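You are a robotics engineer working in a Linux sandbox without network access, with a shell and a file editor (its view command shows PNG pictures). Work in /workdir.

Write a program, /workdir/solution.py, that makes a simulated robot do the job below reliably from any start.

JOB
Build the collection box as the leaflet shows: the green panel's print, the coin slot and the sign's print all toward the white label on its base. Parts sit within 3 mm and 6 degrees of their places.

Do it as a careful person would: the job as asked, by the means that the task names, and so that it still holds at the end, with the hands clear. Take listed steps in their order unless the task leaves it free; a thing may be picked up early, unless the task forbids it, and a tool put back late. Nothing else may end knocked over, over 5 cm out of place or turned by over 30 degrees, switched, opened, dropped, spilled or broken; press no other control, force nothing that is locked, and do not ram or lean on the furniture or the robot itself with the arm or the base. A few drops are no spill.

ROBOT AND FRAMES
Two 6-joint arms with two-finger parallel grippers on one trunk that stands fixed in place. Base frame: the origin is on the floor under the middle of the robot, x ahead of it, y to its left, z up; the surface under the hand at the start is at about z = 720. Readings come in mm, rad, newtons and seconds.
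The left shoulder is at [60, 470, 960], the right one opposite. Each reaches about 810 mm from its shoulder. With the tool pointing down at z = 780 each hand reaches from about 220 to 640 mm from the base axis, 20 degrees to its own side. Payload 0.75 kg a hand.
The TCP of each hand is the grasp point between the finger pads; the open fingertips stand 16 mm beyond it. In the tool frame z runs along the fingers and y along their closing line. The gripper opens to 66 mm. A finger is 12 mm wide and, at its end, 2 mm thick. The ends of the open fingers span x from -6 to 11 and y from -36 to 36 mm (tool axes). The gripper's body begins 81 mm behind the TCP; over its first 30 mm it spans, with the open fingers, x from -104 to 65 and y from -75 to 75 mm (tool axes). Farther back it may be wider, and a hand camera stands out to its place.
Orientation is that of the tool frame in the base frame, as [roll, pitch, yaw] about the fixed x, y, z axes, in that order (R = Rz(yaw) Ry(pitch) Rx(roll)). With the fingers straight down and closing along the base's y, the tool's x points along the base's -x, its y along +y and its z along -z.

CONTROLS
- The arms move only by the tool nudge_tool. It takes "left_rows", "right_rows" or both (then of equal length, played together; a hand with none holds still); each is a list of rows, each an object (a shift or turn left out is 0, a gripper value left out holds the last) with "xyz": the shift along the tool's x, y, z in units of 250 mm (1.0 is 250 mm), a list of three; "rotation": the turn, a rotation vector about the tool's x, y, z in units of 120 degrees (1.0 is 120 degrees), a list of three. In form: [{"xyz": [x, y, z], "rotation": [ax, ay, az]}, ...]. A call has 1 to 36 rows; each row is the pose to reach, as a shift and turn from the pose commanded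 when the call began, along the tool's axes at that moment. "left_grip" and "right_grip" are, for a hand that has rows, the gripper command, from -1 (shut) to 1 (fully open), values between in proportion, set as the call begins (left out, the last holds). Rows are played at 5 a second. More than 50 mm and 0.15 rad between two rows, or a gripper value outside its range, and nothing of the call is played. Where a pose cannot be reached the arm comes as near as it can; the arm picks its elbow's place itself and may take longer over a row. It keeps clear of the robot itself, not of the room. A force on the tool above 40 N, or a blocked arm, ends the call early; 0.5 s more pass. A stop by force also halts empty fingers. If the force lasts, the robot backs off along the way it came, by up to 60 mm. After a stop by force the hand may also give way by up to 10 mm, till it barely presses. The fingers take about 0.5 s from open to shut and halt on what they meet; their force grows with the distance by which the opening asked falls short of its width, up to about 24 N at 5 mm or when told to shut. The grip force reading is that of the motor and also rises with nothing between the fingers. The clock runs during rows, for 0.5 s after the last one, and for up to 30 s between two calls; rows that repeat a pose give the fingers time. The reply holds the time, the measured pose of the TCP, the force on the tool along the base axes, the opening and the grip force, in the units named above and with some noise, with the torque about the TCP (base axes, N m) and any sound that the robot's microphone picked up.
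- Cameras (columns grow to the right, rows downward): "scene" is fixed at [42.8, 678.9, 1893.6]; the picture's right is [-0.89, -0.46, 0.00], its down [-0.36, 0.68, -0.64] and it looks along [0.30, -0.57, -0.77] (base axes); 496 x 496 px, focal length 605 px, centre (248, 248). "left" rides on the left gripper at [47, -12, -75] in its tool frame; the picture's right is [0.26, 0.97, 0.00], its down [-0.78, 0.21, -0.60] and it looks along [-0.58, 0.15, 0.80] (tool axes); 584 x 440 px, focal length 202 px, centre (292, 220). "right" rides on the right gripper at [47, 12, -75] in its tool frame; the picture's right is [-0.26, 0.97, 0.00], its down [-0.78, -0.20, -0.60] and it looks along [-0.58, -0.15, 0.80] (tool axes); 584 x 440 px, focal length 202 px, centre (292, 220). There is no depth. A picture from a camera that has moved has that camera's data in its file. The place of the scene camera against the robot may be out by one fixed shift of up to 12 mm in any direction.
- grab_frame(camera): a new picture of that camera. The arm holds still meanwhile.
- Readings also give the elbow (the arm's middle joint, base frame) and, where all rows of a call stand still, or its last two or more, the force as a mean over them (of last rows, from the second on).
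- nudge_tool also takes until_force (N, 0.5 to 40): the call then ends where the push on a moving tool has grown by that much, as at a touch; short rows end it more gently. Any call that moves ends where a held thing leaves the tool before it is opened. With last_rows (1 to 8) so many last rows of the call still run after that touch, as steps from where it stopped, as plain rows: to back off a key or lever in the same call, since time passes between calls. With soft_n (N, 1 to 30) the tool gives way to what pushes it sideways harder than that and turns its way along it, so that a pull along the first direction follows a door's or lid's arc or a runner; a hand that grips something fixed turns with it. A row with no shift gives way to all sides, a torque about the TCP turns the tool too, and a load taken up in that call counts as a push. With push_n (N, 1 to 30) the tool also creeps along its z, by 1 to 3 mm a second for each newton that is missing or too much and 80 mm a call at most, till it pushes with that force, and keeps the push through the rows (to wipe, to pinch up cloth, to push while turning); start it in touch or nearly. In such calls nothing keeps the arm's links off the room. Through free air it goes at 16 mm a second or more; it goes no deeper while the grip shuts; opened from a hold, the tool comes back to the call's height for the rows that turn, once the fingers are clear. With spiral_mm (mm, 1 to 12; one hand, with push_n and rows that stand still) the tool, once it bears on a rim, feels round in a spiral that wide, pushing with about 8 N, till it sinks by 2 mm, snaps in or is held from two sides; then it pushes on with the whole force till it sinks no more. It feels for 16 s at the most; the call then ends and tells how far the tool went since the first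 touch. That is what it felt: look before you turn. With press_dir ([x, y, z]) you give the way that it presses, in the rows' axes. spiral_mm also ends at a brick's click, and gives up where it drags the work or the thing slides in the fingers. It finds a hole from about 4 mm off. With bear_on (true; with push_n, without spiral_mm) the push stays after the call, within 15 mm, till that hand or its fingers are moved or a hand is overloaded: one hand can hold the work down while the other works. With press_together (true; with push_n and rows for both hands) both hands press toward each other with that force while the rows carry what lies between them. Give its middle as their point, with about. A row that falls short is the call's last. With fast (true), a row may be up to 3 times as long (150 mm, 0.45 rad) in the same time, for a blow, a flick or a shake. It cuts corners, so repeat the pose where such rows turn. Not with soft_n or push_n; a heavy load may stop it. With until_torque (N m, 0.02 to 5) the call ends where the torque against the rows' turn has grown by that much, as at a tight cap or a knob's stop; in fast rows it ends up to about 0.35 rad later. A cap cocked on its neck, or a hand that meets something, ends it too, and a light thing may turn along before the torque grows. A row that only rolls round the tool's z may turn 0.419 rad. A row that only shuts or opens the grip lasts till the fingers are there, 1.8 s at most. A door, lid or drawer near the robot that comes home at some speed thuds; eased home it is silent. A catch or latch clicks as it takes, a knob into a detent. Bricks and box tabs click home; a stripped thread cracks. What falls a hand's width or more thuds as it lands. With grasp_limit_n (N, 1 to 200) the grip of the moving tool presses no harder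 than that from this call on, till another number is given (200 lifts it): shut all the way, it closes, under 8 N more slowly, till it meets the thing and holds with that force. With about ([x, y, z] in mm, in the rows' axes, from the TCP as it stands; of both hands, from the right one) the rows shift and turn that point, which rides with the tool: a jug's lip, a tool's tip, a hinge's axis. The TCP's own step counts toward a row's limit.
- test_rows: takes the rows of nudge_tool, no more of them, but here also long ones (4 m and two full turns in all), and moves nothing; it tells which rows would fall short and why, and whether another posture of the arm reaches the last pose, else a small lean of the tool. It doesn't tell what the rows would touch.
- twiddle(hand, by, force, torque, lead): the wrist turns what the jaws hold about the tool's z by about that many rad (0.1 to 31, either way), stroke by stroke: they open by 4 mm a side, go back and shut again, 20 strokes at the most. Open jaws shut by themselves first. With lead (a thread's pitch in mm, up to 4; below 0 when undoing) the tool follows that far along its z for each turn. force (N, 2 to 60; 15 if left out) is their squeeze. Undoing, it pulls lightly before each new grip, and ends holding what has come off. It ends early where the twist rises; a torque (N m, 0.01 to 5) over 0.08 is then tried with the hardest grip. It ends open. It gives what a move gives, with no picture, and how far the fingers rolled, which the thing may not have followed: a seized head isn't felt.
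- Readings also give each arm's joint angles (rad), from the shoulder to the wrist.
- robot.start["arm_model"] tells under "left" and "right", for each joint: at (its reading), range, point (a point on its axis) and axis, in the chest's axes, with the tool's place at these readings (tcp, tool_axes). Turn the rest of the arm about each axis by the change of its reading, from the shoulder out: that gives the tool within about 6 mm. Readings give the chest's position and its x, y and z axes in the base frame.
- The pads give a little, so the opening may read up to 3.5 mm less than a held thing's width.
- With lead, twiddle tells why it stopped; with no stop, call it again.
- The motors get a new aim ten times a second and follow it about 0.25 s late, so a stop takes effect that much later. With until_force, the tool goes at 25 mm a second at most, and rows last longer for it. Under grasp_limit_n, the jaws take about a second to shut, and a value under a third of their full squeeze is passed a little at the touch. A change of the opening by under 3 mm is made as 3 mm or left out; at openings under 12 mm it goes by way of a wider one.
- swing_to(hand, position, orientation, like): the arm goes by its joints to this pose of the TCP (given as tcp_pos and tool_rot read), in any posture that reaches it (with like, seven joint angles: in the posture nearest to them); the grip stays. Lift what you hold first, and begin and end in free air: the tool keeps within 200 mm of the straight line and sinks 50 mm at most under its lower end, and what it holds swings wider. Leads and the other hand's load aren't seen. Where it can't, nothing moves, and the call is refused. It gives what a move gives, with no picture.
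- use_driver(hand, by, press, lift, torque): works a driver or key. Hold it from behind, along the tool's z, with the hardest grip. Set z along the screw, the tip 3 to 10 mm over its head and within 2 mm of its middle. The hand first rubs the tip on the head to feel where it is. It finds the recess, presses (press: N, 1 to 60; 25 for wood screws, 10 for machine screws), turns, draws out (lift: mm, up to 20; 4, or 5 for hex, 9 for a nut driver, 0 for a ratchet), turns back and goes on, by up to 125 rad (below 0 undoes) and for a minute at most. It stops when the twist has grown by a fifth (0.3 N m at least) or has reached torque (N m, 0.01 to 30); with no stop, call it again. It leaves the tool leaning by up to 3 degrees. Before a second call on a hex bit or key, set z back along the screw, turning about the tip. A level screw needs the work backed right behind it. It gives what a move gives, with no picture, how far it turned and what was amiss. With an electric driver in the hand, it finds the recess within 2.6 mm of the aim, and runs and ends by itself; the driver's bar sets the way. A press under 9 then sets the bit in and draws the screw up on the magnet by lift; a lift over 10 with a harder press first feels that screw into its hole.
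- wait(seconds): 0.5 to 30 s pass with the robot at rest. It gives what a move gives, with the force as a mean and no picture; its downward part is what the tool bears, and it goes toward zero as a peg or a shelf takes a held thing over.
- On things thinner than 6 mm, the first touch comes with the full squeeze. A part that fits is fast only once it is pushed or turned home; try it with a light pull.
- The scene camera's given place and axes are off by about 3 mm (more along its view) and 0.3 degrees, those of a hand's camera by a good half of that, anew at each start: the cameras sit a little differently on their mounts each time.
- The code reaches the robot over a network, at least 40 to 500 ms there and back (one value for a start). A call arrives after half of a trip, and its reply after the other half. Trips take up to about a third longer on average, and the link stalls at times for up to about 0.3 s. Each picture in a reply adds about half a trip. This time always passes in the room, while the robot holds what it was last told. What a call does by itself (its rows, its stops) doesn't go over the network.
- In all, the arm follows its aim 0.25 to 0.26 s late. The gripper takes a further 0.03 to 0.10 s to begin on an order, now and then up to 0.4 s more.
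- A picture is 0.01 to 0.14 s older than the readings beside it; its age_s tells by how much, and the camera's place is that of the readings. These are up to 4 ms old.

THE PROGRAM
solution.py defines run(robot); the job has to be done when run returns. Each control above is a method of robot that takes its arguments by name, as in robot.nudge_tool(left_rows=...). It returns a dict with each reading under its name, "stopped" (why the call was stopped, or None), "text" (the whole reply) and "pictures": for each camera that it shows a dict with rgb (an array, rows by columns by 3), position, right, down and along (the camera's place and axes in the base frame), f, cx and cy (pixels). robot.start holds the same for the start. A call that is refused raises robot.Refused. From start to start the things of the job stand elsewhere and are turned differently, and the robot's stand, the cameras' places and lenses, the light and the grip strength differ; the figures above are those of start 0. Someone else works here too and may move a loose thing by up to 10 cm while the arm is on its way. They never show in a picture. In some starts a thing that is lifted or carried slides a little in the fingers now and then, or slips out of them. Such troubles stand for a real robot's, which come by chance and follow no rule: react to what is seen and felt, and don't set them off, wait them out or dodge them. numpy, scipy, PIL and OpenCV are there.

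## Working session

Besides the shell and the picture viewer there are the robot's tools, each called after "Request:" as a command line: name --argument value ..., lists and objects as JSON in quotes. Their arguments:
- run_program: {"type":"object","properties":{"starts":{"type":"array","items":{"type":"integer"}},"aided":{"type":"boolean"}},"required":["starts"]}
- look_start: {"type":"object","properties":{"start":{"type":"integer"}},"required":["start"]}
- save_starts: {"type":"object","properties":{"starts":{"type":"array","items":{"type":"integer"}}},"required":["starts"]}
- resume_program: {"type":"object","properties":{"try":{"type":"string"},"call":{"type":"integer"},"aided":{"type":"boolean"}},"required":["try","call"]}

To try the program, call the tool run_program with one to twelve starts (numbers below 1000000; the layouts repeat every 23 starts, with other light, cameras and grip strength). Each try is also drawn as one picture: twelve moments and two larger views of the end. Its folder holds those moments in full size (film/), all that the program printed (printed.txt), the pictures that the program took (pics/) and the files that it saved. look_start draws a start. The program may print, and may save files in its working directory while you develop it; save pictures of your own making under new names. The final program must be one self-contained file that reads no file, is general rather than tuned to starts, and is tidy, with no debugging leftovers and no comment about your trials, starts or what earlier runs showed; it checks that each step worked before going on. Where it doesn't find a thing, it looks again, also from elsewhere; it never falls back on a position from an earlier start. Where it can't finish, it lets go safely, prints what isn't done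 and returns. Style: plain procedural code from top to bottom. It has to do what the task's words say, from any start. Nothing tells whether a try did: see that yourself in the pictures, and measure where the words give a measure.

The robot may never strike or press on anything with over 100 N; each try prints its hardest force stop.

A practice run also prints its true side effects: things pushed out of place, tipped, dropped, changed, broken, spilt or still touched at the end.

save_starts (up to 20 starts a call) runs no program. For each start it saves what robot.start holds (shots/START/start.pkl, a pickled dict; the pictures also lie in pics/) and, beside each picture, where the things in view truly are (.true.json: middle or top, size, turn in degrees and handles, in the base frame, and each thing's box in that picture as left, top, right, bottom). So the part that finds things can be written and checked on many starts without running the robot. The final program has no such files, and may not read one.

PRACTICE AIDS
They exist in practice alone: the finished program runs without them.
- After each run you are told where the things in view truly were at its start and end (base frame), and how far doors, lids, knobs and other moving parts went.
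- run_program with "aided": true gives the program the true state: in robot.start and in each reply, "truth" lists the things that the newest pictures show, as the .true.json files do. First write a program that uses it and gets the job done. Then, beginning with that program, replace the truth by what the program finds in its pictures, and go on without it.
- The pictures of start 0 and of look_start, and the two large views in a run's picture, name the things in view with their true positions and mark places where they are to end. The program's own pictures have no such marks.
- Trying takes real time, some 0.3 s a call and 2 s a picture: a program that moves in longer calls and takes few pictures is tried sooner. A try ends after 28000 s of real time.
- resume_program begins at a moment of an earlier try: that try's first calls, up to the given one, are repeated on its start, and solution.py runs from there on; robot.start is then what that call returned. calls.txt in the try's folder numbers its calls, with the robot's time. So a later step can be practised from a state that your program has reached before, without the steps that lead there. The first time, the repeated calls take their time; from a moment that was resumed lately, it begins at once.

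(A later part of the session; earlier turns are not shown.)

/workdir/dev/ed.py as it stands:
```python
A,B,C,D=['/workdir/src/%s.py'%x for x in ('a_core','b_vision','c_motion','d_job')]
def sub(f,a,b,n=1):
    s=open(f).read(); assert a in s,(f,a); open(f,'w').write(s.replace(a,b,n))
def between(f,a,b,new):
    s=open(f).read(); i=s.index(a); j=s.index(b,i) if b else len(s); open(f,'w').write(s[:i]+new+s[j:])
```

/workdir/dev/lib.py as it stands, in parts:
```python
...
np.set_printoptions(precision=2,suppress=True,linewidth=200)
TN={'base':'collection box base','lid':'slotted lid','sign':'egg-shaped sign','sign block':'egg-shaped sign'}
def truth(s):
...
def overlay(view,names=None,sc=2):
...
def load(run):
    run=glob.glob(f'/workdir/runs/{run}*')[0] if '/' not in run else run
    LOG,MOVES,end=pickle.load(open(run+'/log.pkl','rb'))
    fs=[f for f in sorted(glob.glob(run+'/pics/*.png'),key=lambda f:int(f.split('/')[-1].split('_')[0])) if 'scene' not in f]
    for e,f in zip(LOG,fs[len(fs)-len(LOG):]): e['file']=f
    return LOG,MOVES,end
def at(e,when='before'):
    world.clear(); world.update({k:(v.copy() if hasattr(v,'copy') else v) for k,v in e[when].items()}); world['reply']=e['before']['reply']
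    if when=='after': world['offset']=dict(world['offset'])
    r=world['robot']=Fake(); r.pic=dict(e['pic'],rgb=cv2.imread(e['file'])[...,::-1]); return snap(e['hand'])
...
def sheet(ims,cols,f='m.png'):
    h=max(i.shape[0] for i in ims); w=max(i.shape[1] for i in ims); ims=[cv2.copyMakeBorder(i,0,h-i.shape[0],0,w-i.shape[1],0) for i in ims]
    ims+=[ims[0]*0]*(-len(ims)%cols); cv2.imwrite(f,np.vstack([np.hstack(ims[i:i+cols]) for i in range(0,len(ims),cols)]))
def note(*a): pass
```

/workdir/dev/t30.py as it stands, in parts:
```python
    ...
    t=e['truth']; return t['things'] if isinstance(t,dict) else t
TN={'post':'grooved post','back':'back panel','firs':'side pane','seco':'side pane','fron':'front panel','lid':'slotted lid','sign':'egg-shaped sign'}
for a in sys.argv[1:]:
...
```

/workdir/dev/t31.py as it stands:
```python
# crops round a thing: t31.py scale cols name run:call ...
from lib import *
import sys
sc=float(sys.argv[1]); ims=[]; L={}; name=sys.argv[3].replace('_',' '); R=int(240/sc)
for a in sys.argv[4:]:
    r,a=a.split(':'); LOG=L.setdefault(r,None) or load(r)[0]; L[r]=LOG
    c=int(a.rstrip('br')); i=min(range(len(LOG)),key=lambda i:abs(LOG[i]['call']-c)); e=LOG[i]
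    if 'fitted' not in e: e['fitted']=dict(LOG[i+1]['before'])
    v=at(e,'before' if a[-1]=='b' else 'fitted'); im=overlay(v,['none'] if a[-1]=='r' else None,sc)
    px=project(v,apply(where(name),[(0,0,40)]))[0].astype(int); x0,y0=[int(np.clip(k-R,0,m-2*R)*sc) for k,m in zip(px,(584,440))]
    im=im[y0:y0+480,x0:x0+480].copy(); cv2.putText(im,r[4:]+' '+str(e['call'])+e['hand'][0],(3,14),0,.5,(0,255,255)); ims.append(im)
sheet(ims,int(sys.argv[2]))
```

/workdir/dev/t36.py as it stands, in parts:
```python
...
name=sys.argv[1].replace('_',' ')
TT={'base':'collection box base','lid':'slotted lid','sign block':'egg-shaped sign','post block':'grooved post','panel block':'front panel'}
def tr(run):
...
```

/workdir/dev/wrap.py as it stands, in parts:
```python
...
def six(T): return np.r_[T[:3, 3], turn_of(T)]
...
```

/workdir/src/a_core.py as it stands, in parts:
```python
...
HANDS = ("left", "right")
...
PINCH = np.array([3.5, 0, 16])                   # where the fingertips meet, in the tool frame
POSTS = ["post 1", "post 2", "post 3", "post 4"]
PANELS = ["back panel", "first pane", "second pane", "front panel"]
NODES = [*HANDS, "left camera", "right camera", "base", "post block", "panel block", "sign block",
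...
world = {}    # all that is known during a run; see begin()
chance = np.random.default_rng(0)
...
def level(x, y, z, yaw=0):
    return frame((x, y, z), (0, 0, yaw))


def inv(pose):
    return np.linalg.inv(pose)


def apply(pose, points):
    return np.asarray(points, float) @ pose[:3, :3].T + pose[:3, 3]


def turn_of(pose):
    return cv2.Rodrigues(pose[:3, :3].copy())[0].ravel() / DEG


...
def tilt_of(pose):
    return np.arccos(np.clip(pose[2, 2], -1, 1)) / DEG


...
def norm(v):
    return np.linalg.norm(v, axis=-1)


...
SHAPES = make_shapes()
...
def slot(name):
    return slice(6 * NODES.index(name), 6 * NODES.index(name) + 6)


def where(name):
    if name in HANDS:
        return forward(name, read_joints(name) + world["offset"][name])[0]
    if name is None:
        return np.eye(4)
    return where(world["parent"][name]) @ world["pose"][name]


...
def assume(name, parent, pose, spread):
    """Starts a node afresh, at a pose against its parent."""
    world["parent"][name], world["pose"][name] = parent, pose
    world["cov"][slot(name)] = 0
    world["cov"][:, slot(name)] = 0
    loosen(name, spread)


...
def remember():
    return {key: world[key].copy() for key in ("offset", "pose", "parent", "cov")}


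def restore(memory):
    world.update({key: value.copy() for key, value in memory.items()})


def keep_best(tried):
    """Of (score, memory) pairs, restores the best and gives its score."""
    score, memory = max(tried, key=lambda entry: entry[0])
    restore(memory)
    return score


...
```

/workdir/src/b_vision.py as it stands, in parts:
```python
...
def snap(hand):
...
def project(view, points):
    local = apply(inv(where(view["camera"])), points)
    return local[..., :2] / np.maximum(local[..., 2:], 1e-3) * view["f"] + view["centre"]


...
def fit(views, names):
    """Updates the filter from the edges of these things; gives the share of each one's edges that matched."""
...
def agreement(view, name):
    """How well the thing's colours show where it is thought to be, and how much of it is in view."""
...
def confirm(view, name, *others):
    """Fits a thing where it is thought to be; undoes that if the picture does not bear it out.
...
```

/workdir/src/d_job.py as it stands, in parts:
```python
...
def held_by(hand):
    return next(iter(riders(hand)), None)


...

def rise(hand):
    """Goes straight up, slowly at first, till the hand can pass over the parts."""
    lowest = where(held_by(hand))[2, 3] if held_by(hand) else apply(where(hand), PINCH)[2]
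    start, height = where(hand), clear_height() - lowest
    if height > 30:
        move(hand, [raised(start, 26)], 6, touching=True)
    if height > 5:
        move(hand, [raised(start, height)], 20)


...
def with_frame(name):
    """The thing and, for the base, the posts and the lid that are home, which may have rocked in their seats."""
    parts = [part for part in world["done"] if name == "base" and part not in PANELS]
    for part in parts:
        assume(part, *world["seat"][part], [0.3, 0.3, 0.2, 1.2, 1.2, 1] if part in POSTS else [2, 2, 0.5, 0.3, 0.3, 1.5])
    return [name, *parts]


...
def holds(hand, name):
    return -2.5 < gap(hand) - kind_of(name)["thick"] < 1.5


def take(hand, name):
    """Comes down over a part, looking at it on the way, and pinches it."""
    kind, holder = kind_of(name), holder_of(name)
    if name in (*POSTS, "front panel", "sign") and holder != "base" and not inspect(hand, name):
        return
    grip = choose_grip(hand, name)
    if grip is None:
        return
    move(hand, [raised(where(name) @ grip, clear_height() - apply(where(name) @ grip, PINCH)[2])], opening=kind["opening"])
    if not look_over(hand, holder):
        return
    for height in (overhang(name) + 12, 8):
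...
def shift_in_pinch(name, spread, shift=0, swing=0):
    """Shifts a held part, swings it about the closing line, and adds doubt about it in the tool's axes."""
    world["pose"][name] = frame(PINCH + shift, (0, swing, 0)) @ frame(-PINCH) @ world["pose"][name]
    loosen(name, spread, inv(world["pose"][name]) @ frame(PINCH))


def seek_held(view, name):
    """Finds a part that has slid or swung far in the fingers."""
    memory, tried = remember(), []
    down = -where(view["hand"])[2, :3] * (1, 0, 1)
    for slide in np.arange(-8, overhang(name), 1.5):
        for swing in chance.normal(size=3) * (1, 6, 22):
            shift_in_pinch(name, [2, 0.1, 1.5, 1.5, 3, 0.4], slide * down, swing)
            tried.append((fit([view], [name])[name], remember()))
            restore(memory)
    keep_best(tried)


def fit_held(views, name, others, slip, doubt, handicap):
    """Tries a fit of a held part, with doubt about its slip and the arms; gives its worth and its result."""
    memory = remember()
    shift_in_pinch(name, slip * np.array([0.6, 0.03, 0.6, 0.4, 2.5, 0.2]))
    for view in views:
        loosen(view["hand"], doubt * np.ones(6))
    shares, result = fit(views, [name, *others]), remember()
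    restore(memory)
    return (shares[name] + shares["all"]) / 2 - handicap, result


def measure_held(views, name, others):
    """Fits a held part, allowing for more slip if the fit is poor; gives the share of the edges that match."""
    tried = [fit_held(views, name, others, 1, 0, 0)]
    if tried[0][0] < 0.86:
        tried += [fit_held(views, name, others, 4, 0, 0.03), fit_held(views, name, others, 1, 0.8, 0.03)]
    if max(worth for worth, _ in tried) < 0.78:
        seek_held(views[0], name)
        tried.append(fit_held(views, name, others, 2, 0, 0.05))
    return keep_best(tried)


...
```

```bash
cd /workdir/dev && cp -r ../src src_ctx6 && cat > t41.py <<'E'
# benchmark of held-part measurements against truth: t41.py tag runs...   (replays with the current sources)
from lib import *
import sys
def things(e):
    t=e['truth']; return t['things'] if isinstance(t,dict) else t
TN={'post':'grooved post','back':'back panel','firs':'side pane','seco':'side pane','fron':'front panel','lid':'slotted lid','sign':'egg-shaped sign'}
SINGLE='single' in sys.argv[1]
out=open('b_%s.txt'%sys.argv[1],'a')
for run in sys.argv[2:]:
    run,*rg=run.split(':'); lo,hi=map(int,rg) if rg else (0,9999)
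    LOG=load(run)[0]; cur=None
    for i,e in enumerate(LOG):
        if not lo<=e['call']<=hi: continue
        held=[n for n in SHAPES if e['before']['parent'][n]==e['hand']]
        if not held:
            if not any(p in HANDS for n,p in e['before']['parent'].items() if n in SHAPES): cur=None
            continue
        name=held[0]
        if name=='base': continue
        b=LOG[i+1] if i+1<len(LOG) and LOG[i+1]['call']==e['call']+1 and LOG[i+1]['hand']!=e['hand'] else None
        side=b and at(b); own=at(e); t=time.time()
        if name==cur and b:
            assume(name,e['hand'],pose,np.zeros(6)); world['cov'][slot(name),slot(name)]=cov
        else: first=world['pose'][name]
        cur=name
        if b:
            box=with_frame('base'); ok=confirm(side,*box)
            s=measure_held([own,side],name,box) if ok else 0
        elif SINGLE: measure_held([own],name,[])
        pose,cov=world['pose'][name],world['cov'][slot(name),slot(name)].copy()
        if not b: continue
        t=time.time()-t; mem=remember(); sh=[]
        for v in (own,side):
            world['cov']=world['cov']*1e-6; sh.append(fit([v],[name])[name]); restore(mem)
        T=things(e)+things(b); base=[x for x in T if x['name']=='collection box base']; H=SHAPES[name]['edges'][...,2].max()
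        c=apply(where(name),(0,0,H/2)); P=[x for x in T if x['name']==TN[name[:4]]]
        if not P or not base: continue
        p=min(P,key=lambda x:norm(np.array(x['centre'])-c)); B=level(*base[0]['centre'][:2],720,base[0]['yaw'])
        err=apply(inv(where('base')),c)-apply(inv(B),p['centre']); d=pose@inv(first)
        print(run,e['call'],name.replace(' ','_'),'%.2f %.2f %.2f'%(s,*sh),'%.1f %.1f %.1f'%tuple(err),'%.0f'%(tilt_of(where(name))-p['tilt']),'%.0f %.0f %.0f'%(*(apply(d,PINCH)-PINCH)[[0,2]],turn_of(d)[1]),'%.1f'%t,file=out,flush=True)
E
cat > t42.py <<'E'
# summary of t41 outputs
import sys,numpy as np
for tag in sys.argv[1:]:
    L=[l.split() for l in open('b_%s.txt'%tag)]; L=[l for l in L if not (l[0]=='022_start221' and int(l[1])>373)]
    print(tag,len(L),'cpu %.0f'%sum(float(l[-1]) for l in L))
    for k in ('post','back','pane','front','lid','sign'):
        R=np.array([[float(x) for x in l[3:10]] for l in L if k in l[2].replace('_panel','')]); e=R[:,3:6]-np.median(R[:,3:6],0); n=np.linalg.norm(e,axis=1)
        print(' ',k,len(R),'worth',np.percentile(R[:,0],[0,2,10,50]).round(2),'own',np.percentile(R[:,1],[2,10,50]).round(2),'side',np.percentile(R[:,2],[2,10,50]).round(2),'bias',np.median(R[:,3:6],0).round(1),'err',np.percentile(n,[50,90,98,100]).round(1))
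        for l,x in zip([l for l in L if k in l[2].replace('_panel','')],n):
            if x>3.2 or float(l[3])<.68: print('      ',' '.join(l))
E
export OMP_NUM_THREADS=1; rm -f b_*.txt
A="022_start104 022_start204 022_start205 022_start217 022_start220 022_start221 022_start222 022_start233 022_start235"; B="022_start236 019_start108 019_start200 019_start206 019_start208 019_start210 019_start212 019_start213 019_start215"
echo "A=\"$A\"; B=\"$B\"" > sets.sh
(python3 t41.py single0 $A &  python3 t41.py single0 $B; wait) 2>&1 | tail; python3 t42.py single0
```

```text
single0 1099 cpu 659
  post 390 worth [0.77 0.83 0.86 0.91] own [0.77 0.83 0.89] side [0.   0.   0.75] bias [ 0.4 -0.6  0.1] err [ 1.2  3.   5.  12.2]
       022_start104 84 post_1 0.89 0.92 0.39 -0.8 11.5 0.5 1 -0 -0 -0 0.2
       022_start104 88 post_1 0.93 0.89 0.87 -2.1 -3.8 4.5 1 -0 1 -0 0.1
       022_start236 53 post_1 0.97 0.94 0.89 -1.8 -2.6 3.1 0 0 0 0 0.1
       019_start108 69 post_1 0.94 0.88 0.86 -1.3 -1.9 4.2 0 -2 8 2 0.1
       019_start108 107 post_2 0.90 0.92 0.00 2.2 2.2 1.8 -1 -0 0 0 0.2
       019_start108 152 post_3 0.91 0.89 0.77 2.7 1.3 1.7 -0 -1 0 0 0.2
       019_start200 48 post_1 0.84 0.77 0.00 -1.1 2.6 2.2 0 -0 -0 -0 0.3
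       019_start200 52 post_1 0.91 0.85 0.83 -1.1 -2.1 3.6 1 0 0 0 0.1
       019_start200 89 post_2 0.89 0.85 0.75 3.9 4.8 2.7 -0 -0 2 1 0.2
       022_start205 45 post_1 0.93 0.91 0.86 0.5 -2.3 3.8 1 -2 14 -0 0.1
       022_start205 81 post_2 0.91 0.92 0.70 -1.1 -0.0 3.8 1 0 -0 0 0.3
       022_start205 121 post_3 0.92 0.93 0.85 -0.8 -1.9 3.1 -1 0 -0 0 0.4
       019_start206 49 post_1 0.94 0.93 0.86 2.6 2.2 1.0 1 -0 -0 0 0.1
       019_start206 139 post_3 0.88 0.89 0.67 2.5 -2.8 2.9 1 0 0 1 0.2
       019_start208 201 post_4 0.90 0.94 0.76 -1.3 -3.1 1.8 1 0 -0 0 0.5
       022_start220 176 post_4 0.93 0.92 0.88 4.9 1.2 1.4 0 -0 0 -0 0.3
       019_start210 85 post_2 0.92 0.89 0.71 4.1 -6.7 0.3 -0 0 0 0 0.2
       022_start221 46 post_1 0.85 0.84 0.64 1.8 -0.4 3.4 -0 -0 2 0 0.4
       022_start221 50 post_1 0.90 0.85 0.83 -0.6 -1.6 3.8 0 -1 3 1 0.1
       019_start212 56 post_1 0.89 0.91 0.68 3.2 -1.1 2.4 1 0 -0 -0 0.1
       019_start212 60 post_1 0.94 0.92 0.84 -0.3 -0.7 4.1 1 -0 -0 -0 0.1
       019_start212 95 post_2 0.86 0.92 0.57 4.9 -4.3 2.7 1 -0 1 0 0.2
       019_start212 138 post_3 0.93 0.96 0.70 3.0 0.4 2.3 1 -0 0 0 0.3
       019_start212 180 post_4 0.90 0.95 0.70 1.3 1.1 2.8 0 -0 0 0 0.5
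       019_start213 50 post_1 0.89 0.82 0.88 -1.4 -1.6 3.7 0 0 -0 -0 0.1
       019_start213 128 post_3 0.87 0.89 0.66 1.5 -4.1 1.9 1 -0 1 1 0.4
       022_start222 45 post_1 0.93 0.90 0.81 -7.0 0.2 -0.1 0 0 0 0 0.1
       022_start222 49 post_1 0.94 0.89 0.87 0.4 -2.4 3.0 1 -0 0 0 0.1
       022_start222 87 post_2 0.92 0.88 0.85 -2.6 -1.8 0.1 0 0 0 -0 0.2
       019_start215 94 post_2 0.94 0.94 0.82 2.5 3.0 1.1 0 -0 -0 -0 0.2
       019_start215 183 post_4 0.93 0.95 0.76 3.4 -1.1 1.7 -0 0 0 -0 0.3
       022_start233 174 post_4 0.93 0.95 0.82 5.4 -0.3 0.9 -0 0 -0 -0 0.5
       022_start235 90 post_2 0.95 0.93 0.88 0.4 -7.5 2.7 0 0 -0 0 0.2
  back 116 worth [0.79 0.8  0.83 0.88] own [0.56 0.7  0.83] side [0.  0.  0.8] bias [0.3 0.  1.6] err [1.6 3.1 4.4 5.4]
       022_start236 220 back_panel 0.90 0.82 0.71 3.1 -1.4 2.6 1 -0 -1 -0 0.4
       022_start104 254 back_panel 0.80 0.90 0.42 -0.7 0.5 -2.8 -1 -1 -2 -0 1.3
       022_start236 238 back_panel 0.85 0.75 0.00 -0.3 -0.8 -2.4 1 0 1 -0 1.2
       022_start205 205 back_panel 0.82 0.88 0.59 0.4 2.0 4.8 -1 -0 -1 0 1.0
       022_start217 202 back_panel 0.85 0.88 0.59 5.5 -0.0 2.9 -0 1 0 1 0.8
       022_start217 259 back_panel 0.84 0.70 0.00 0.6 0.2 -1.6 1 1 1 -2 1.0
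       019_start208 303 back_panel 0.87 0.85 0.69 3.8 -3.1 3.1 -1 -0 -0 0 0.3
       022_start220 230 back_panel 0.90 0.88 0.79 -0.1 1.6 -1.2 -0 1 -1 -0 0.4
       022_start220 233 back_panel 0.81 0.67 0.00 0.6 -1.1 -2.2 1 1 -0 -1 1.2
       019_start213 235 back_panel 0.87 0.78 0.00 0.2 -0.0 -2.1 -1 0 1 -0 0.6
       019_start215 307 back_panel 0.84 0.73 0.00 0.1 -0.1 -1.7 1 -1 1 3 1.3
  pane 228 worth [0.77 0.79 0.82 0.87] own [0.75 0.8  0.86] side [0.   0.   0.71] bias [ 1.1 -0.7  0.8] err [ 1.2  3.7  6.4 10.7]
       019_start108 274 first_pane 0.86 0.85 0.71 1.8 -3.7 2.0 -1 -0 0 -1 0.5
       022_start204 310 second_pane 0.91 0.88 0.78 5.0 -3.0 0.1 0 -0 0 0 0.3
       019_start108 318 second_pane 0.87 0.83 0.76 6.9 -1.6 2.0 0 -0 -0 -1 0.5
       022_start205 244 first_pane 0.80 0.76 0.56 4.9 -3.2 0.8 -0 -0 -0 -2 1.0
       019_start200 297 second_pane 0.84 0.82 0.71 3.0 1.2 -1.3 0 -0 -0 -0 0.9
       019_start200 300 second_pane 0.82 0.81 0.64 -0.4 0.1 -2.7 1 -1 0 -1 1.2
       022_start205 289 second_pane 0.84 0.87 0.66 6.2 -4.2 2.7 1 -0 -0 0 1.0
       019_start206 278 first_pane 0.88 0.88 0.75 5.7 -3.9 0.2 -0 -0 -0 -0 0.6
       019_start206 323 second_pane 0.87 0.83 0.75 4.1 -5.6 1.4 0 1 0 -0 0.5
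       022_start217 283 first_pane 0.88 0.87 0.54 2.1 3.3 -0.3 -0 -1 1 -0 0.3
       022_start217 325 second_pane 0.85 0.73 0.75 2.8 -3.4 2.6 0 -0 0 1 0.8
       019_start208 349 first_pane 0.88 0.89 0.57 4.0 3.6 2.5 -1 -1 1 0 0.3
       019_start208 393 second_pane 0.79 0.74 0.49 2.7 2.0 5.9 1 -1 1 -1 1.0
       019_start208 396 second_pane 0.82 0.76 0.65 2.8 -1.8 11.3 -0 -1 -0 -1 1.0
       022_start220 306 second_pane 0.88 0.87 0.78 7.0 -2.4 2.2 -0 -0 1 -0 0.5
       019_start210 291 second_pane 0.86 0.80 0.71 1.4 -1.0 4.9 1 0 2 -1 0.9
       022_start221 258 first_pane 0.85 0.88 0.67 8.1 -1.1 1.6 -1 -1 -0 -1 1.0
       022_start221 304 second_pane 0.84 0.88 0.69 8.7 -3.1 1.4 1 -0 -1 -1 1.0
       019_start212 262 first_pane 0.79 0.89 0.51 4.4 -2.6 -0.9 -1 -0 -0 -1 1.0
       019_start212 308 second_pane 0.79 0.87 0.47 3.1 -7.9 -0.1 0 -0 1 0 1.0
       019_start213 255 first_pane 0.82 0.85 0.63 1.7 -0.7 -3.7 0 0 2 -1 1.0
       022_start222 316 second_pane 0.88 0.86 0.71 5.4 -1.6 0.8 1 -0 -0 -1 0.3
       019_start215 329 first_pane 0.85 0.78 0.79 6.1 -2.3 2.1 1 -0 0 -1 1.0
       019_start215 376 second_pane 0.88 0.84 0.70 3.2 4.1 0.4 -0 1 0 -0 0.3
       022_start233 305 second_pane 0.82 0.86 0.61 3.7 -4.0 2.4 0 0 -0 0 1.0
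       022_start235 267 first_pane 0.91 0.87 0.72 3.8 -4.5 1.2 -1 -1 -0 -0 0.3
  front 110 worth [0.7  0.74 0.78 0.85] own [0.61 0.68 0.78] side [0.   0.   0.76] bias [ 1.1 -0.6  1.2] err [ 1.2  3.2 10.8 11.4]
       022_start104 423 front_panel 0.84 0.76 0.76 -2.3 0.9 3.7 -1 0 1 0 1.1
       022_start205 334 front_panel 0.84 0.73 0.83 -2.4 -4.1 2.2 -1 -0 0 0 1.0
       022_start217 368 front_panel 0.81 0.72 0.71 -0.7 -2.9 3.6 -1 -1 0 -1 1.0
       022_start217 388 front_panel 0.76 0.72 0.00 1.4 1.4 -9.9 3 -1 10 -3 4.0
       019_start208 437 front_panel 0.84 0.77 0.80 3.4 2.1 2.4 1 -1 -1 -0 0.7
       022_start221 353 front_panel 0.70 0.65 0.54 -0.7 0.3 -10.0 1 -0 12 0 4.6
       022_start221 358 front_panel 0.78 0.68 0.66 -0.8 0.0 -9.4 -0 -0 11 -1 1.2
       022_start221 365 front_panel 0.78 0.70 0.63 -0.3 -0.1 -8.8 -0 -1 11 -1 1.2
       022_start221 368 front_panel 0.79 0.66 0.74 0.2 0.4 -9.2 1 -1 11 -3 1.2
       022_start221 371 front_panel 0.77 0.65 0.70 0.9 0.2 -8.9 0 -1 11 -4 4.5
       019_start212 353 front_panel 0.82 0.84 0.70 4.3 1.0 -0.5 0 -0 1 -0 1.0
  lid 129 worth [0.83 0.86 0.89 0.92] own [0.87 0.88 0.92] side [0.76 0.83 0.88] bias [-2.   0.3  0.4] err [1.2 2.9 4.9 5.7]
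       022_start104 469 lid 0.89 0.89 0.86 -6.3 2.3 -0.2 -0 0 0 -0 0.4
       019_start108 406 lid 0.86 0.91 0.88 -4.7 5.0 -1.2 0 -0 -0 -0 1.1
       019_start200 386 lid 0.89 0.95 0.76 1.2 1.7 1.8 1 1 -0 1 0.6
       019_start208 494 lid 0.87 0.89 0.79 0.0 -2.1 2.5 -0 0 -0 -0 0.5
       019_start208 497 lid 0.84 0.90 0.74 0.5 -3.4 3.1 -0 0 -0 0 1.0
       019_start208 500 lid 0.91 0.91 0.87 0.3 -2.9 1.8 0 0 -0 0 0.5
       022_start220 391 lid 0.93 0.92 0.91 -6.2 3.0 1.5 -0 -1 0 -0 0.5
       019_start210 371 lid 0.91 0.95 0.78 -0.6 -2.7 1.0 0 0 -0 -0 0.6
       022_start222 400 lid 0.87 0.91 0.76 0.9 0.5 2.8 -1 -1 -0 -0 0.6
       019_start215 518 lid 0.93 0.92 0.89 -0.6 -2.3 1.9 -0 -0 0 -0 0.4
       022_start233 540 lid 0.92 0.91 0.84 -5.4 1.0 -0.2 0 -1 -0 -6 0.3
  sign 126 worth [0.85 0.86 0.87 0.92] own [0.79 0.88 0.93] side [0.68 0.72 0.84] bias [-1.7 -0.2 -0.6] err [1.5 3.3 4.4 7. ]
       022_start236 442 sign 0.94 0.95 0.79 -0.5 -4.3 -1.3 1 -0 -1 1 0.3
       022_start104 515 sign 0.93 0.94 0.00 -4.4 -6.5 0.8 1 -1 0 -0 0.3
       022_start104 518 sign 0.88 0.93 0.77 -3.1 -2.7 1.3 3 -1 1 3 0.4
       019_start200 435 sign 0.92 0.92 0.88 0.8 2.3 -0.4 -0 0 -1 -1 0.6
       019_start206 459 sign 0.92 0.95 0.83 -0.4 -2.4 1.3 1 -0 -1 -0 0.6
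       022_start220 435 sign 0.91 0.96 0.58 -4.7 1.2 0.5 2 -0 -1 0 0.3
       019_start210 412 sign 0.90 0.92 0.78 -1.5 -3.6 1.5 2 0 -1 -1 0.6
       019_start212 441 sign 0.87 0.88 0.77 -2.6 -4.1 1.5 2 0 -0 -0 0.4
       022_start222 466 sign 0.92 0.95 0.77 1.4 2.4 -0.4 2 -0 -0 -1 0.4
       022_start222 473 sign 0.92 0.95 0.80 -0.2 -0.8 2.4 1 0 -1 -1 0.4
       019_start215 563 sign 0.94 0.96 0.82 -4.2 -2.8 -1.2 1 -0 -0 -0 0.3
       022_start233 613 sign 0.94 0.96 0.84 0.4 2.1 0.7 1 -0 -0 1 0.4
       022_start235 449 sign 0.91 0.89 0.86 0.3 1.9 0.9 1 -1 2 -2 0.4
       022_start235 452 sign 0.91 0.94 0.80 -2.5 -1.9 3.5 0 -2 4 -3 0.4
```

```bash
cd /workdir/dev && python3 - <<'E'
from ed import *
between(D,'def seek_held','def fit_held','''def seek_held(views, name):
    """Finds a part that has slid or swung far in the fingers."""
    memory, tried = remember(), []
    down = -where(views[0]["hand"])[2, :3] * (1, 0, 1)
    for slide in np.arange(-20, 30, 2):
        for swing in chance.normal(size=3) * (0, 5, 22):
            shift_in_pinch(name, [2, 0.1, 1.5, 1.5, 3, 0.4], slide * down, swing)
            tried.append((fit(views, [name])[name], remember()))
            restore(memory)
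    keep_best(tried)


''')
sub(D,'seek_held(views[0], name)','seek_held(views, name)')
sub(D,'''        rise(hand)
        if holds(hand, name):
            measure_held([snap(hand)], name, [])
        note("in hand", six(grip @ world["pose"][name]))  #DEV
''','''        rise(hand)
''')
E
cat > t42.py <<'E'
# summary of t41 outputs
import sys,numpy as np
for tag in sys.argv[1:]:
    L=[l.split() for l in open('b_%s.txt'%tag)]; L=[l for l in L if not (l[0]=='022_start221' and int(l[1])>373)]
    print(tag,len(L),'cpu %.0f'%sum(float(l[-1]) for l in L))
    for k in ('post','back','pane','front','lid','sign'):
        M=[l for l in L if k in l[2].replace('_panel','')]
        R=np.array([[float(x) for x in l[3:10]] for l in M]); e=R[:,3:6]-np.median(R[:,3:6],0); n=np.linalg.norm(e,axis=1)
        print(' ',k,len(R),'worth',np.percentile(R[:,0],[0,2,10,50]).round(2),'err',np.percentile(n,[50,90,98,100]).round(1))
        for l,x,z in zip(M,n,e[:,2]):
            if abs(z)>4.5 or x>9 or float(l[3])<.7: print('      ',' '.join(l))
E
export OMP_NUM_THREADS=1; . sets.sh; (python3 t41.py v1 $A &  python3 t41.py v1 $B; wait) 2>&1 | tail; python3 t42.py v1
```

```text
v1 1099 cpu 708
  post 390 worth [0.78 0.83 0.86 0.91] err [ 1.2  3.1  4.7 12.2]
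       022_start104 84 post_1 0.89 0.92 0.39 -0.8 11.5 0.5 1 -0 -0 -0 0.1
  back 116 worth [0.79 0.8  0.84 0.88] err [1.5 2.9 4.1 4.9]
  pane 228 worth [0.78 0.79 0.82 0.87] err [ 1.1  3.7  6.5 10.7]
       019_start208 393 second_pane 0.79 0.74 0.49 2.7 2.1 5.9 1 -1 1 -1 1.0
       019_start208 396 second_pane 0.81 0.75 0.64 3.1 -1.8 11.3 -0 -1 -0 -1 1.0
       019_start213 255 first_pane 0.82 0.85 0.63 1.7 -0.7 -3.7 0 0 2 -1 1.1
  front 110 worth [0.72 0.75 0.78 0.84] err [ 1.4  3.8 12.5 13. ]
       022_start236 371 front_panel 0.72 0.62 0.00 -0.9 -0.2 -3.9 1 1 4 2 4.9
       022_start204 357 front_panel 0.82 0.89 0.69 -0.1 0.0 -9.8 0 -1 22 1 5.8
       022_start204 361 front_panel 0.85 0.88 0.70 -0.1 0.4 -11.2 1 -2 22 1 1.1
       022_start204 365 front_panel 0.86 0.83 0.68 0.0 -0.0 -11.5 1 -1 23 1 1.1
       022_start204 368 front_panel 0.83 0.86 0.53 1.0 -1.0 -11.1 1 -2 23 -0 1.1
       022_start204 371 front_panel 0.84 0.74 0.00 2.2 -1.4 -11.7 2 -2 23 -0 1.1
       022_start217 388 front_panel 0.76 0.67 0.00 2.3 1.8 -10.8 3 -2 10 -1 4.8
       022_start220 367 front_panel 0.78 0.75 0.00 -1.6 -0.7 7.7 3 -0 -7 -3 4.7
  lid 129 worth [0.84 0.87 0.89 0.92] err [1.1 2.9 4.5 5.2]
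  sign 126 worth [0.85 0.86 0.87 0.92] err [1.5 3.3 4.4 7. ]
```

```bash
cd /workdir/dev && export OMP_NUM_THREADS=1 && cat > t43.py <<'E'
# slide profile of the held part: t43.py run call
from lib import *
import sys
run,call=sys.argv[1],int(sys.argv[2]); LOG=load(run)[0]
i=[k for k,e in enumerate(LOG) if e['call']==call][0]; e,b=LOG[i],LOG[i+1]
side=at(b); own=at(e); name=held_by(e['hand'])
j=i
while LOG[j-1]['before']['parent'][name] in HANDS: j-=1
world['pose'][name]=LOG[j]['before']['pose'][name]; assume(name,e['hand'],world['pose'][name],np.zeros(6)); shift_in_pinch(name,[0.7, 0.15, 0.7, 1.2, 1, 0.4]); first=world['pose'][name]
box=with_frame('base'); confirm(side,*box); mem=remember(); ims=[]
for slide in [float(x) for x in sys.argv[3:]]:
    shift_in_pinch(name, [2, 0.1, 1.5, 1.5, 3, 0.4], slide*-where(e['hand'])[2,:3]*(1,0,1), 0)
    s=fit([own,side],[name,*box]); d=world['pose'][name]@inv(first)
    print(slide,'%.2f %.2f'%(s[name],s['all']),np.r_[apply(d,PINCH)-PINCH,turn_of(d)].round(1),[round(agreement(v,name)[0],2) for v in (own,side)])
    for v in (own,side):
        px=project(v,apply(where(name),[(0,0,60)]))[0].astype(int); x0,y0=[int(np.clip(k-R,0,m-2*R)*2.5) for k,m,R in zip(px,(584,440),(60,110))]
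        ims.append(overlay(v,[name],2.5)[y0:y0+550,x0:x0+300])
    restore(mem)
sheet(ims,6)
E
python3 t43.py 022_start204 357 0 12 22
```

```text
0.0 0.59 0.86 [-1.7 -0.   0.9 -0.7 -0.3 -0.5] [0.0, np.float64(0.34)]
12.0 0.86 0.91 [-0.8  0.2 10.9  0.2  0.8 -0.3] [0.0, np.float64(0.5)]
22.0 0.73 0.88 [-1.6  0.2 22.9  0.9  0.5 -0.5] [0.0, np.float64(0.57)]
```

View /workdir/dev/m.png

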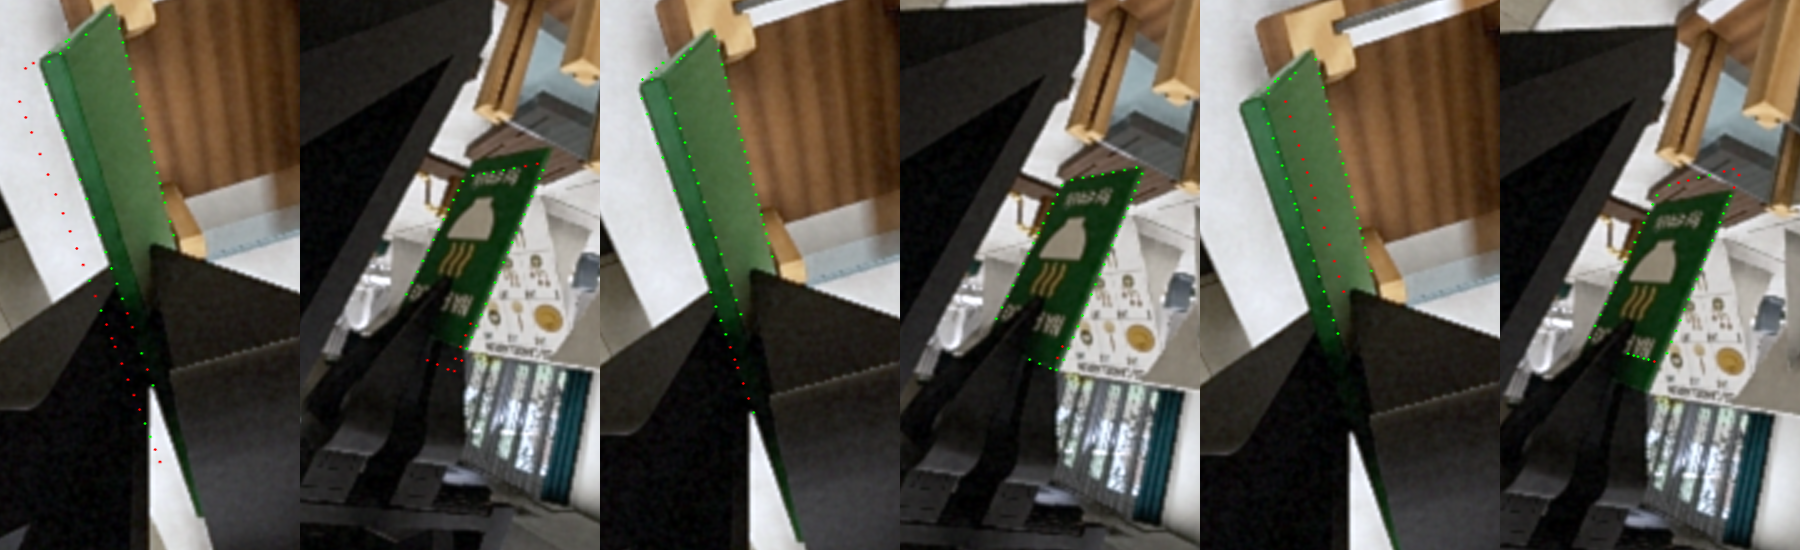

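```bash
cd /workdir/dev && python3 - <<'E'
from ed import *
sub(D,'''        seek_held(views, name)
        tried.append(fit_held(views, name, others, 2, 0, 0.05))
''','''        fit(views, others)
        seek_held(views, name)
        tried.append(fit_held(views, name, others, 2, 0, 0.05))
        note("seek", np.array([worth for worth, _ in tried]), six(tried[-1][1]["pose"][name] @ inv(tried[0][1]["pose"][name])))  #DEV
''')
s=open('t41.py').read()
s=s.replace("SINGLE=","def note(*a): print(run,e['call'],name,*a,file=open('seek_%s.txt'%sys.argv[1],'a'))\nSINGLE=")
open('t41.py','w').write(s)
E
export OMP_NUM_THREADS=1; . sets.sh; (python3 t41.py v2 $A &  python3 t41.py v2 $B; wait) 2>&1 | tail; python3 t42.py v2; cut -c5-140 seek_v2.txt | grep -v "start221 \(3[789]\|4\)"
```

```text
v2 1099 cpu 708
  post 390 worth [0.79 0.83 0.86 0.91] err [ 1.2  3.   4.7 12.2]
       022_start104 84 post_1 0.89 0.92 0.39 -0.8 11.5 0.5 1 -0 -0 -0 0.1
  back 116 worth [0.79 0.81 0.83 0.88] err [1.6 2.9 4.1 4.9]
  pane 228 worth [0.77 0.79 0.82 0.87] err [ 1.1  3.8  6.4 10.7]
       019_start208 393 second_pane 0.79 0.74 0.49 2.7 2.0 5.9 1 -1 1 -1 1.0
       019_start208 396 second_pane 0.81 0.76 0.64 3.1 -1.7 11.3 -0 -1 -0 -1 1.0
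       019_start213 255 first_pane 0.82 0.85 0.67 1.7 -0.7 -3.7 0 0 2 -1 1.0
  front 110 worth [0.73 0.75 0.78 0.85] err [1.1 2.6 4.9 6.5]
       022_start220 367 front_panel 0.80 0.79 0.00 -1.4 -0.6 7.4 3 -0 -6 -3 4.9
       019_start215 444 front_panel 0.75 0.63 0.00 2.0 -0.9 7.3 -0 1 -7 -0 5.1
  lid 129 worth [0.82 0.87 0.89 0.92] err [1.2 3.  4.9 5.5]
  sign 126 worth [0.85 0.86 0.87 0.91] err [1.5 3.3 4.4 7. ]cut: seek_v2.txt: No such file or directory
```

```bash
cd /workdir/dev && python3 - <<'E'
from ed import *
s=open('t41.py').read()
s=s.replace("SINGLE=","import lib; lib.note=note\nSINGLE=")
open('t41.py','w').write(s)
sub(D,'if max(worth for worth, _ in tried) < 0.78:','if max(worth for worth, _ in tried) < 0.84:')
E
export OMP_NUM_THREADS=1; . sets.sh; (python3 t41.py v3 $A &  python3 t41.py v3 $B; wait) 2>&1 | tail; python3 t42.py v3; python3 - <<'E'
import re
for l in open('/workdir/dev/seek_v3.txt'):
    a,b=[[float(x) for x in s.split()] for s in re.findall(r'\[(.*?)\]',l)]
    w=l.split()
    if w[0]=='022_start221' and int(w[1])>373: continue
    g=a[-1]+.05-max(a[:-1])
    if g>0.02 and (abs(b[2])>2.5 or abs(b[4])>4): print(w[0][:3],w[0][9:],w[1],w[2],'best %.2f gain %.2f'%(max(a[:-1]),g),round(b[2]),round(b[4]))
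E
wc -l seek_v3.txt
```

```text
Still running in the background as job /tmp/bash_jobs.1000/3110e0134e70 (pid 8171).
```

```bash
cd /workdir/dev && export OMP_NUM_THREADS=1; awk '$1>=287 && $1<=376' ../runs/022_start233/trace.txt | grep -v " fit " | cut -c1-170; python3 t30.py 022_start233:300:372; python3 t31.py 2 4 second_pane 022_start233:321r 022_start233:324r 022_start233:328r 022_start233:329r 022_start233:360r 022_start233:363r 022_start233:367r 022_start233:368r
```

```text
287   413 second pane grip [  3.5   0.   74.    0.  180.    0. ] [0.59, 0.78, 0.62, 0.77]
302   438 gap 1.90
305   442 in hand [-1.8   0.11  0.87  0.08  0.43  0.01]
314   454 hover [-1. -1.] A[2.8 1.  2.6] B[ 2.3  0.5 11.4] turn[ 6.1 -6.  -0. ] base[361.5 -55.4 -91.3]
317   458    stroke (0.5, (0, -1), -5, 1) A[-0.4 -2.8 -6.8] B[-0.9 -3.   2.2] turn[ 6.1 -6.1  0.2] base[361.4 -55.3 -91.4]
320   464    stroke (0.5, (-1, -1), -11, 0.5) A[ -2.6  -4.3 -12.3] B[-2.7 -5.1 -8.3] turn[ 2.2 -2.8 -0.5] base[361.5 -55.2 -91.2]
323   472    stroke (2.5, 0, -100, 0) A[   3.6   -1.4 -100.8] B[  3.2  -7.3 -95.8] turn[ 0.3 -3.4 -3.9] base[362.  -54.2 -88.6]
329   479 left 0.47 [-0.4  -1.29  2.22]
329   479 !nothome
330   479 second pane grip [  3.5   0.   74.    0.  180.    0. ] [0.63, 0.77, 0.61, 0.76]
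341   492 gap 2.10
344   496 in hand [ 0.11 -0.05 -1.63 -0.19  0.38 -0.28]
356   510 hover [-1. -1.] A[2.8 1.8 3.4] B[ 2.3  1.4 12.6] turn[ 6.  -6.2  0.1] base[351.9 -50.1 -82.5]
359   513    stroke (0.5, (0, -1), -5, 1) A[ 2.  -1.6 -6.2] B[ 1.5 -1.9  2.8] turn[ 6.2 -6.1  0.2] base[351.7 -50.  -82.6]
362   520    stroke (0.5, (-1, -1), -11, 0.5) A[ -1.7  -4.5 -12. ] B[-1.8 -4.6 -8.4] turn[ 2.1 -2.4 -0. ] base[351.4 -49.6 -82.7]
365   528    stroke (2.5, 0, -100, 0) A[   2.2   -1.9 -102.3] B[  1.8  -8.4 -97.6] turn[ 0.  -3.2 -4.4] base[351.1 -47.  -79.4]
371   535 left 0.64 [ 0.03 -0.59 -0.59]
376   541 print front panel 0.86 650
376   541 front panel grip [  3.5   0.   74.    0.  180.    0. ] [0.62, 0.81, 0.62, 0.69]
022_start233
306 second pane est [341.8 188.4 207.3] est-true [ 3.3 -3.5  1.3] tilt 3/3 yaw -0 foot 878.4/877
309 second pane est [ 56.4  -5.2 214.1] est-true [ 0.3 -2.2  2.1] tilt 8/8 yaw -1 foot 881.3/879
313 second pane est [ 54.1  -2.3 186.3] est-true [ 0.  -1.2  1.3] tilt 9/8 yaw -1 foot 853.5/852
317 second pane est [ 58.7  -5.9 170.3] est-true [ 0.4 -0.9  1.3] tilt 9/8 yaw -0 foot 837.4/836
320 second pane est [ 57.1  -5.  162.7] est-true [ 0.9 -0.9  0.7] tilt 4/3 yaw -1 foot 831.9/831
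323 second pane est [55.   0.6 74.6] est-true [-0.   0.6  0.6] tilt 3/1 yaw 2 foot 743.4/744
349 second pane est [ 54.1  -1.  211.4] est-true [ 1.7  0.3 -0.6] tilt 8/8 yaw 0 foot 879.5/879
352 second pane est [ 55.8  -3.1 186.7] est-true [ 1.7  0.4 -0.3] tilt 9/9 yaw -0 foot 853.7/853
359 second pane est [ 57.6  -3.4 170.9] est-true [ 1.7  1.4 -0.1] tilt 9/9 yaw -0 foot 838.0/838
362 second pane est [ 56.9  -3.8 162.8] est-true [ 2.   0.9 -0.2] tilt 3/4 yaw -0 foot 832.2/832
365 second pane est [55.6 -0.6 73. ] est-true [ 0.7 -0.1 -0. ] tilt 3/1 yaw 2 foot 741.9/744
```

View /workdir/dev/m.png

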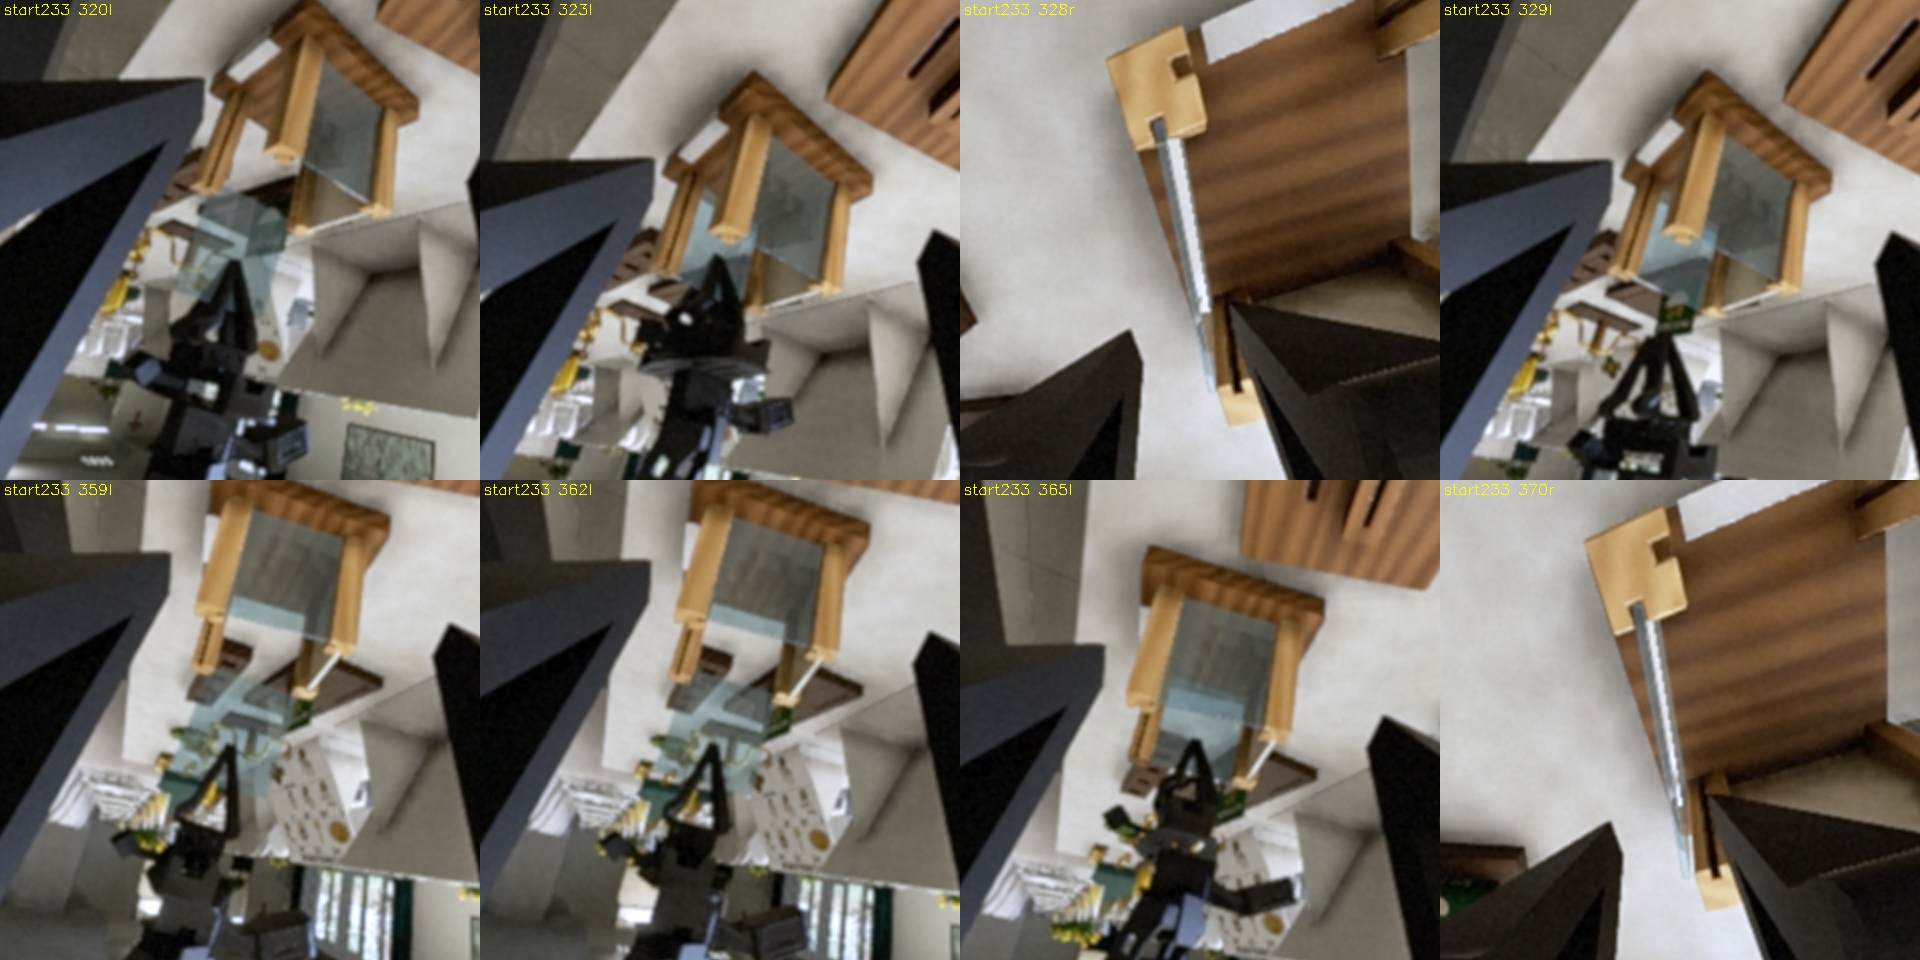

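```bash
cat /tmp/bash_jobs.1000/3110e0134e70/stdout
```

```text
v3 1099 cpu 1177
  post 390 worth [0.78 0.83 0.86 0.91] err [ 1.2  3.1  4.7 12.2]
       022_start104 84 post_1 0.89 0.92 0.39 -0.8 11.5 0.5 1 -0 -0 -0 0.1
  back 116 worth [0.79 0.81 0.83 0.88] err [1.4 2.8 4.  4.9]
  pane 228 worth [0.78 0.79 0.82 0.87] err [1.1 3.6 6.4 8.2]
       019_start208 393 second_pane 0.78 0.74 0.49 2.7 2.0 5.9 1 -1 1 -1 5.4
       019_start208 396 second_pane 0.82 0.79 0.64 2.6 -1.7 8.9 -0 -1 1 -1 5.8
       019_start213 255 first_pane 0.82 0.85 0.63 1.7 -0.7 -3.7 0 0 2 -1 5.4
  front 110 worth [0.7  0.74 0.78 0.85] err [1.2 2.9 4.7 6.8]
       022_start220 367 front_panel 0.77 0.71 0.00 -2.0 -0.6 7.4 4 -1 -6 -4 4.9
       019_start215 444 front_panel 0.75 0.57 0.00 -0.1 -0.9 7.7 2 -1 -7 -3 4.9
  lid 129 worth [0.83 0.87 0.89 0.92] err [1.2 3.  4.7 5.2]
  sign 126 worth [0.84 0.86 0.87 0.91] err [1.5 3.3 4.5 7. ]
022 104 254 back best 0.80 gain 0.03 -7 -2
022 104 319 first best 0.70 gain 0.13 12 1
022 236 371 front best 0.70 gain 0.03 3 -11
022 104 437 front best 0.81 gain 0.04 4 0
019 108 277 first best 0.74 gain 0.12 10 0
019 108 362 front best 0.77 gain 0.02 3 -1
022 204 357 front best 0.71 gain 0.17 10 1
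022 205 45 post best 0.68 gain 0.24 15 -1
019 200 297 second best 0.82 gain 0.03 -3 0
019 206 388 front best 0.76 gain 0.03 -3 -6
019 208 396 second best 0.82 gain 0.04 8 0
022 220 233 back best 0.81 gain 0.06 -3 3
019 208 401 second best 0.83 gain 0.03 8 0
022 220 367 front best 0.75 gain 0.07 -5 -2
019 210 208 back best 0.84 gain 0.03 8 0
019 212 308 second best 0.79 gain 0.02 -4 0
019 213 255 first best 0.82 gain 0.04 3 -1
019 213 369 front best 0.74 gain 0.04 4 -1
019 215 307 back best 0.83 gain 0.04 -3 -4
019 215 444 front best 0.74 gain 0.06 -6 0
022 235 51 post best 0.75 gain 0.22 8 -1
022 235 138 post best 0.76 gain 0.17 15 -3
022 235 180 post best 0.71 gain 0.24 14 2
138 seek_v3.txt
```

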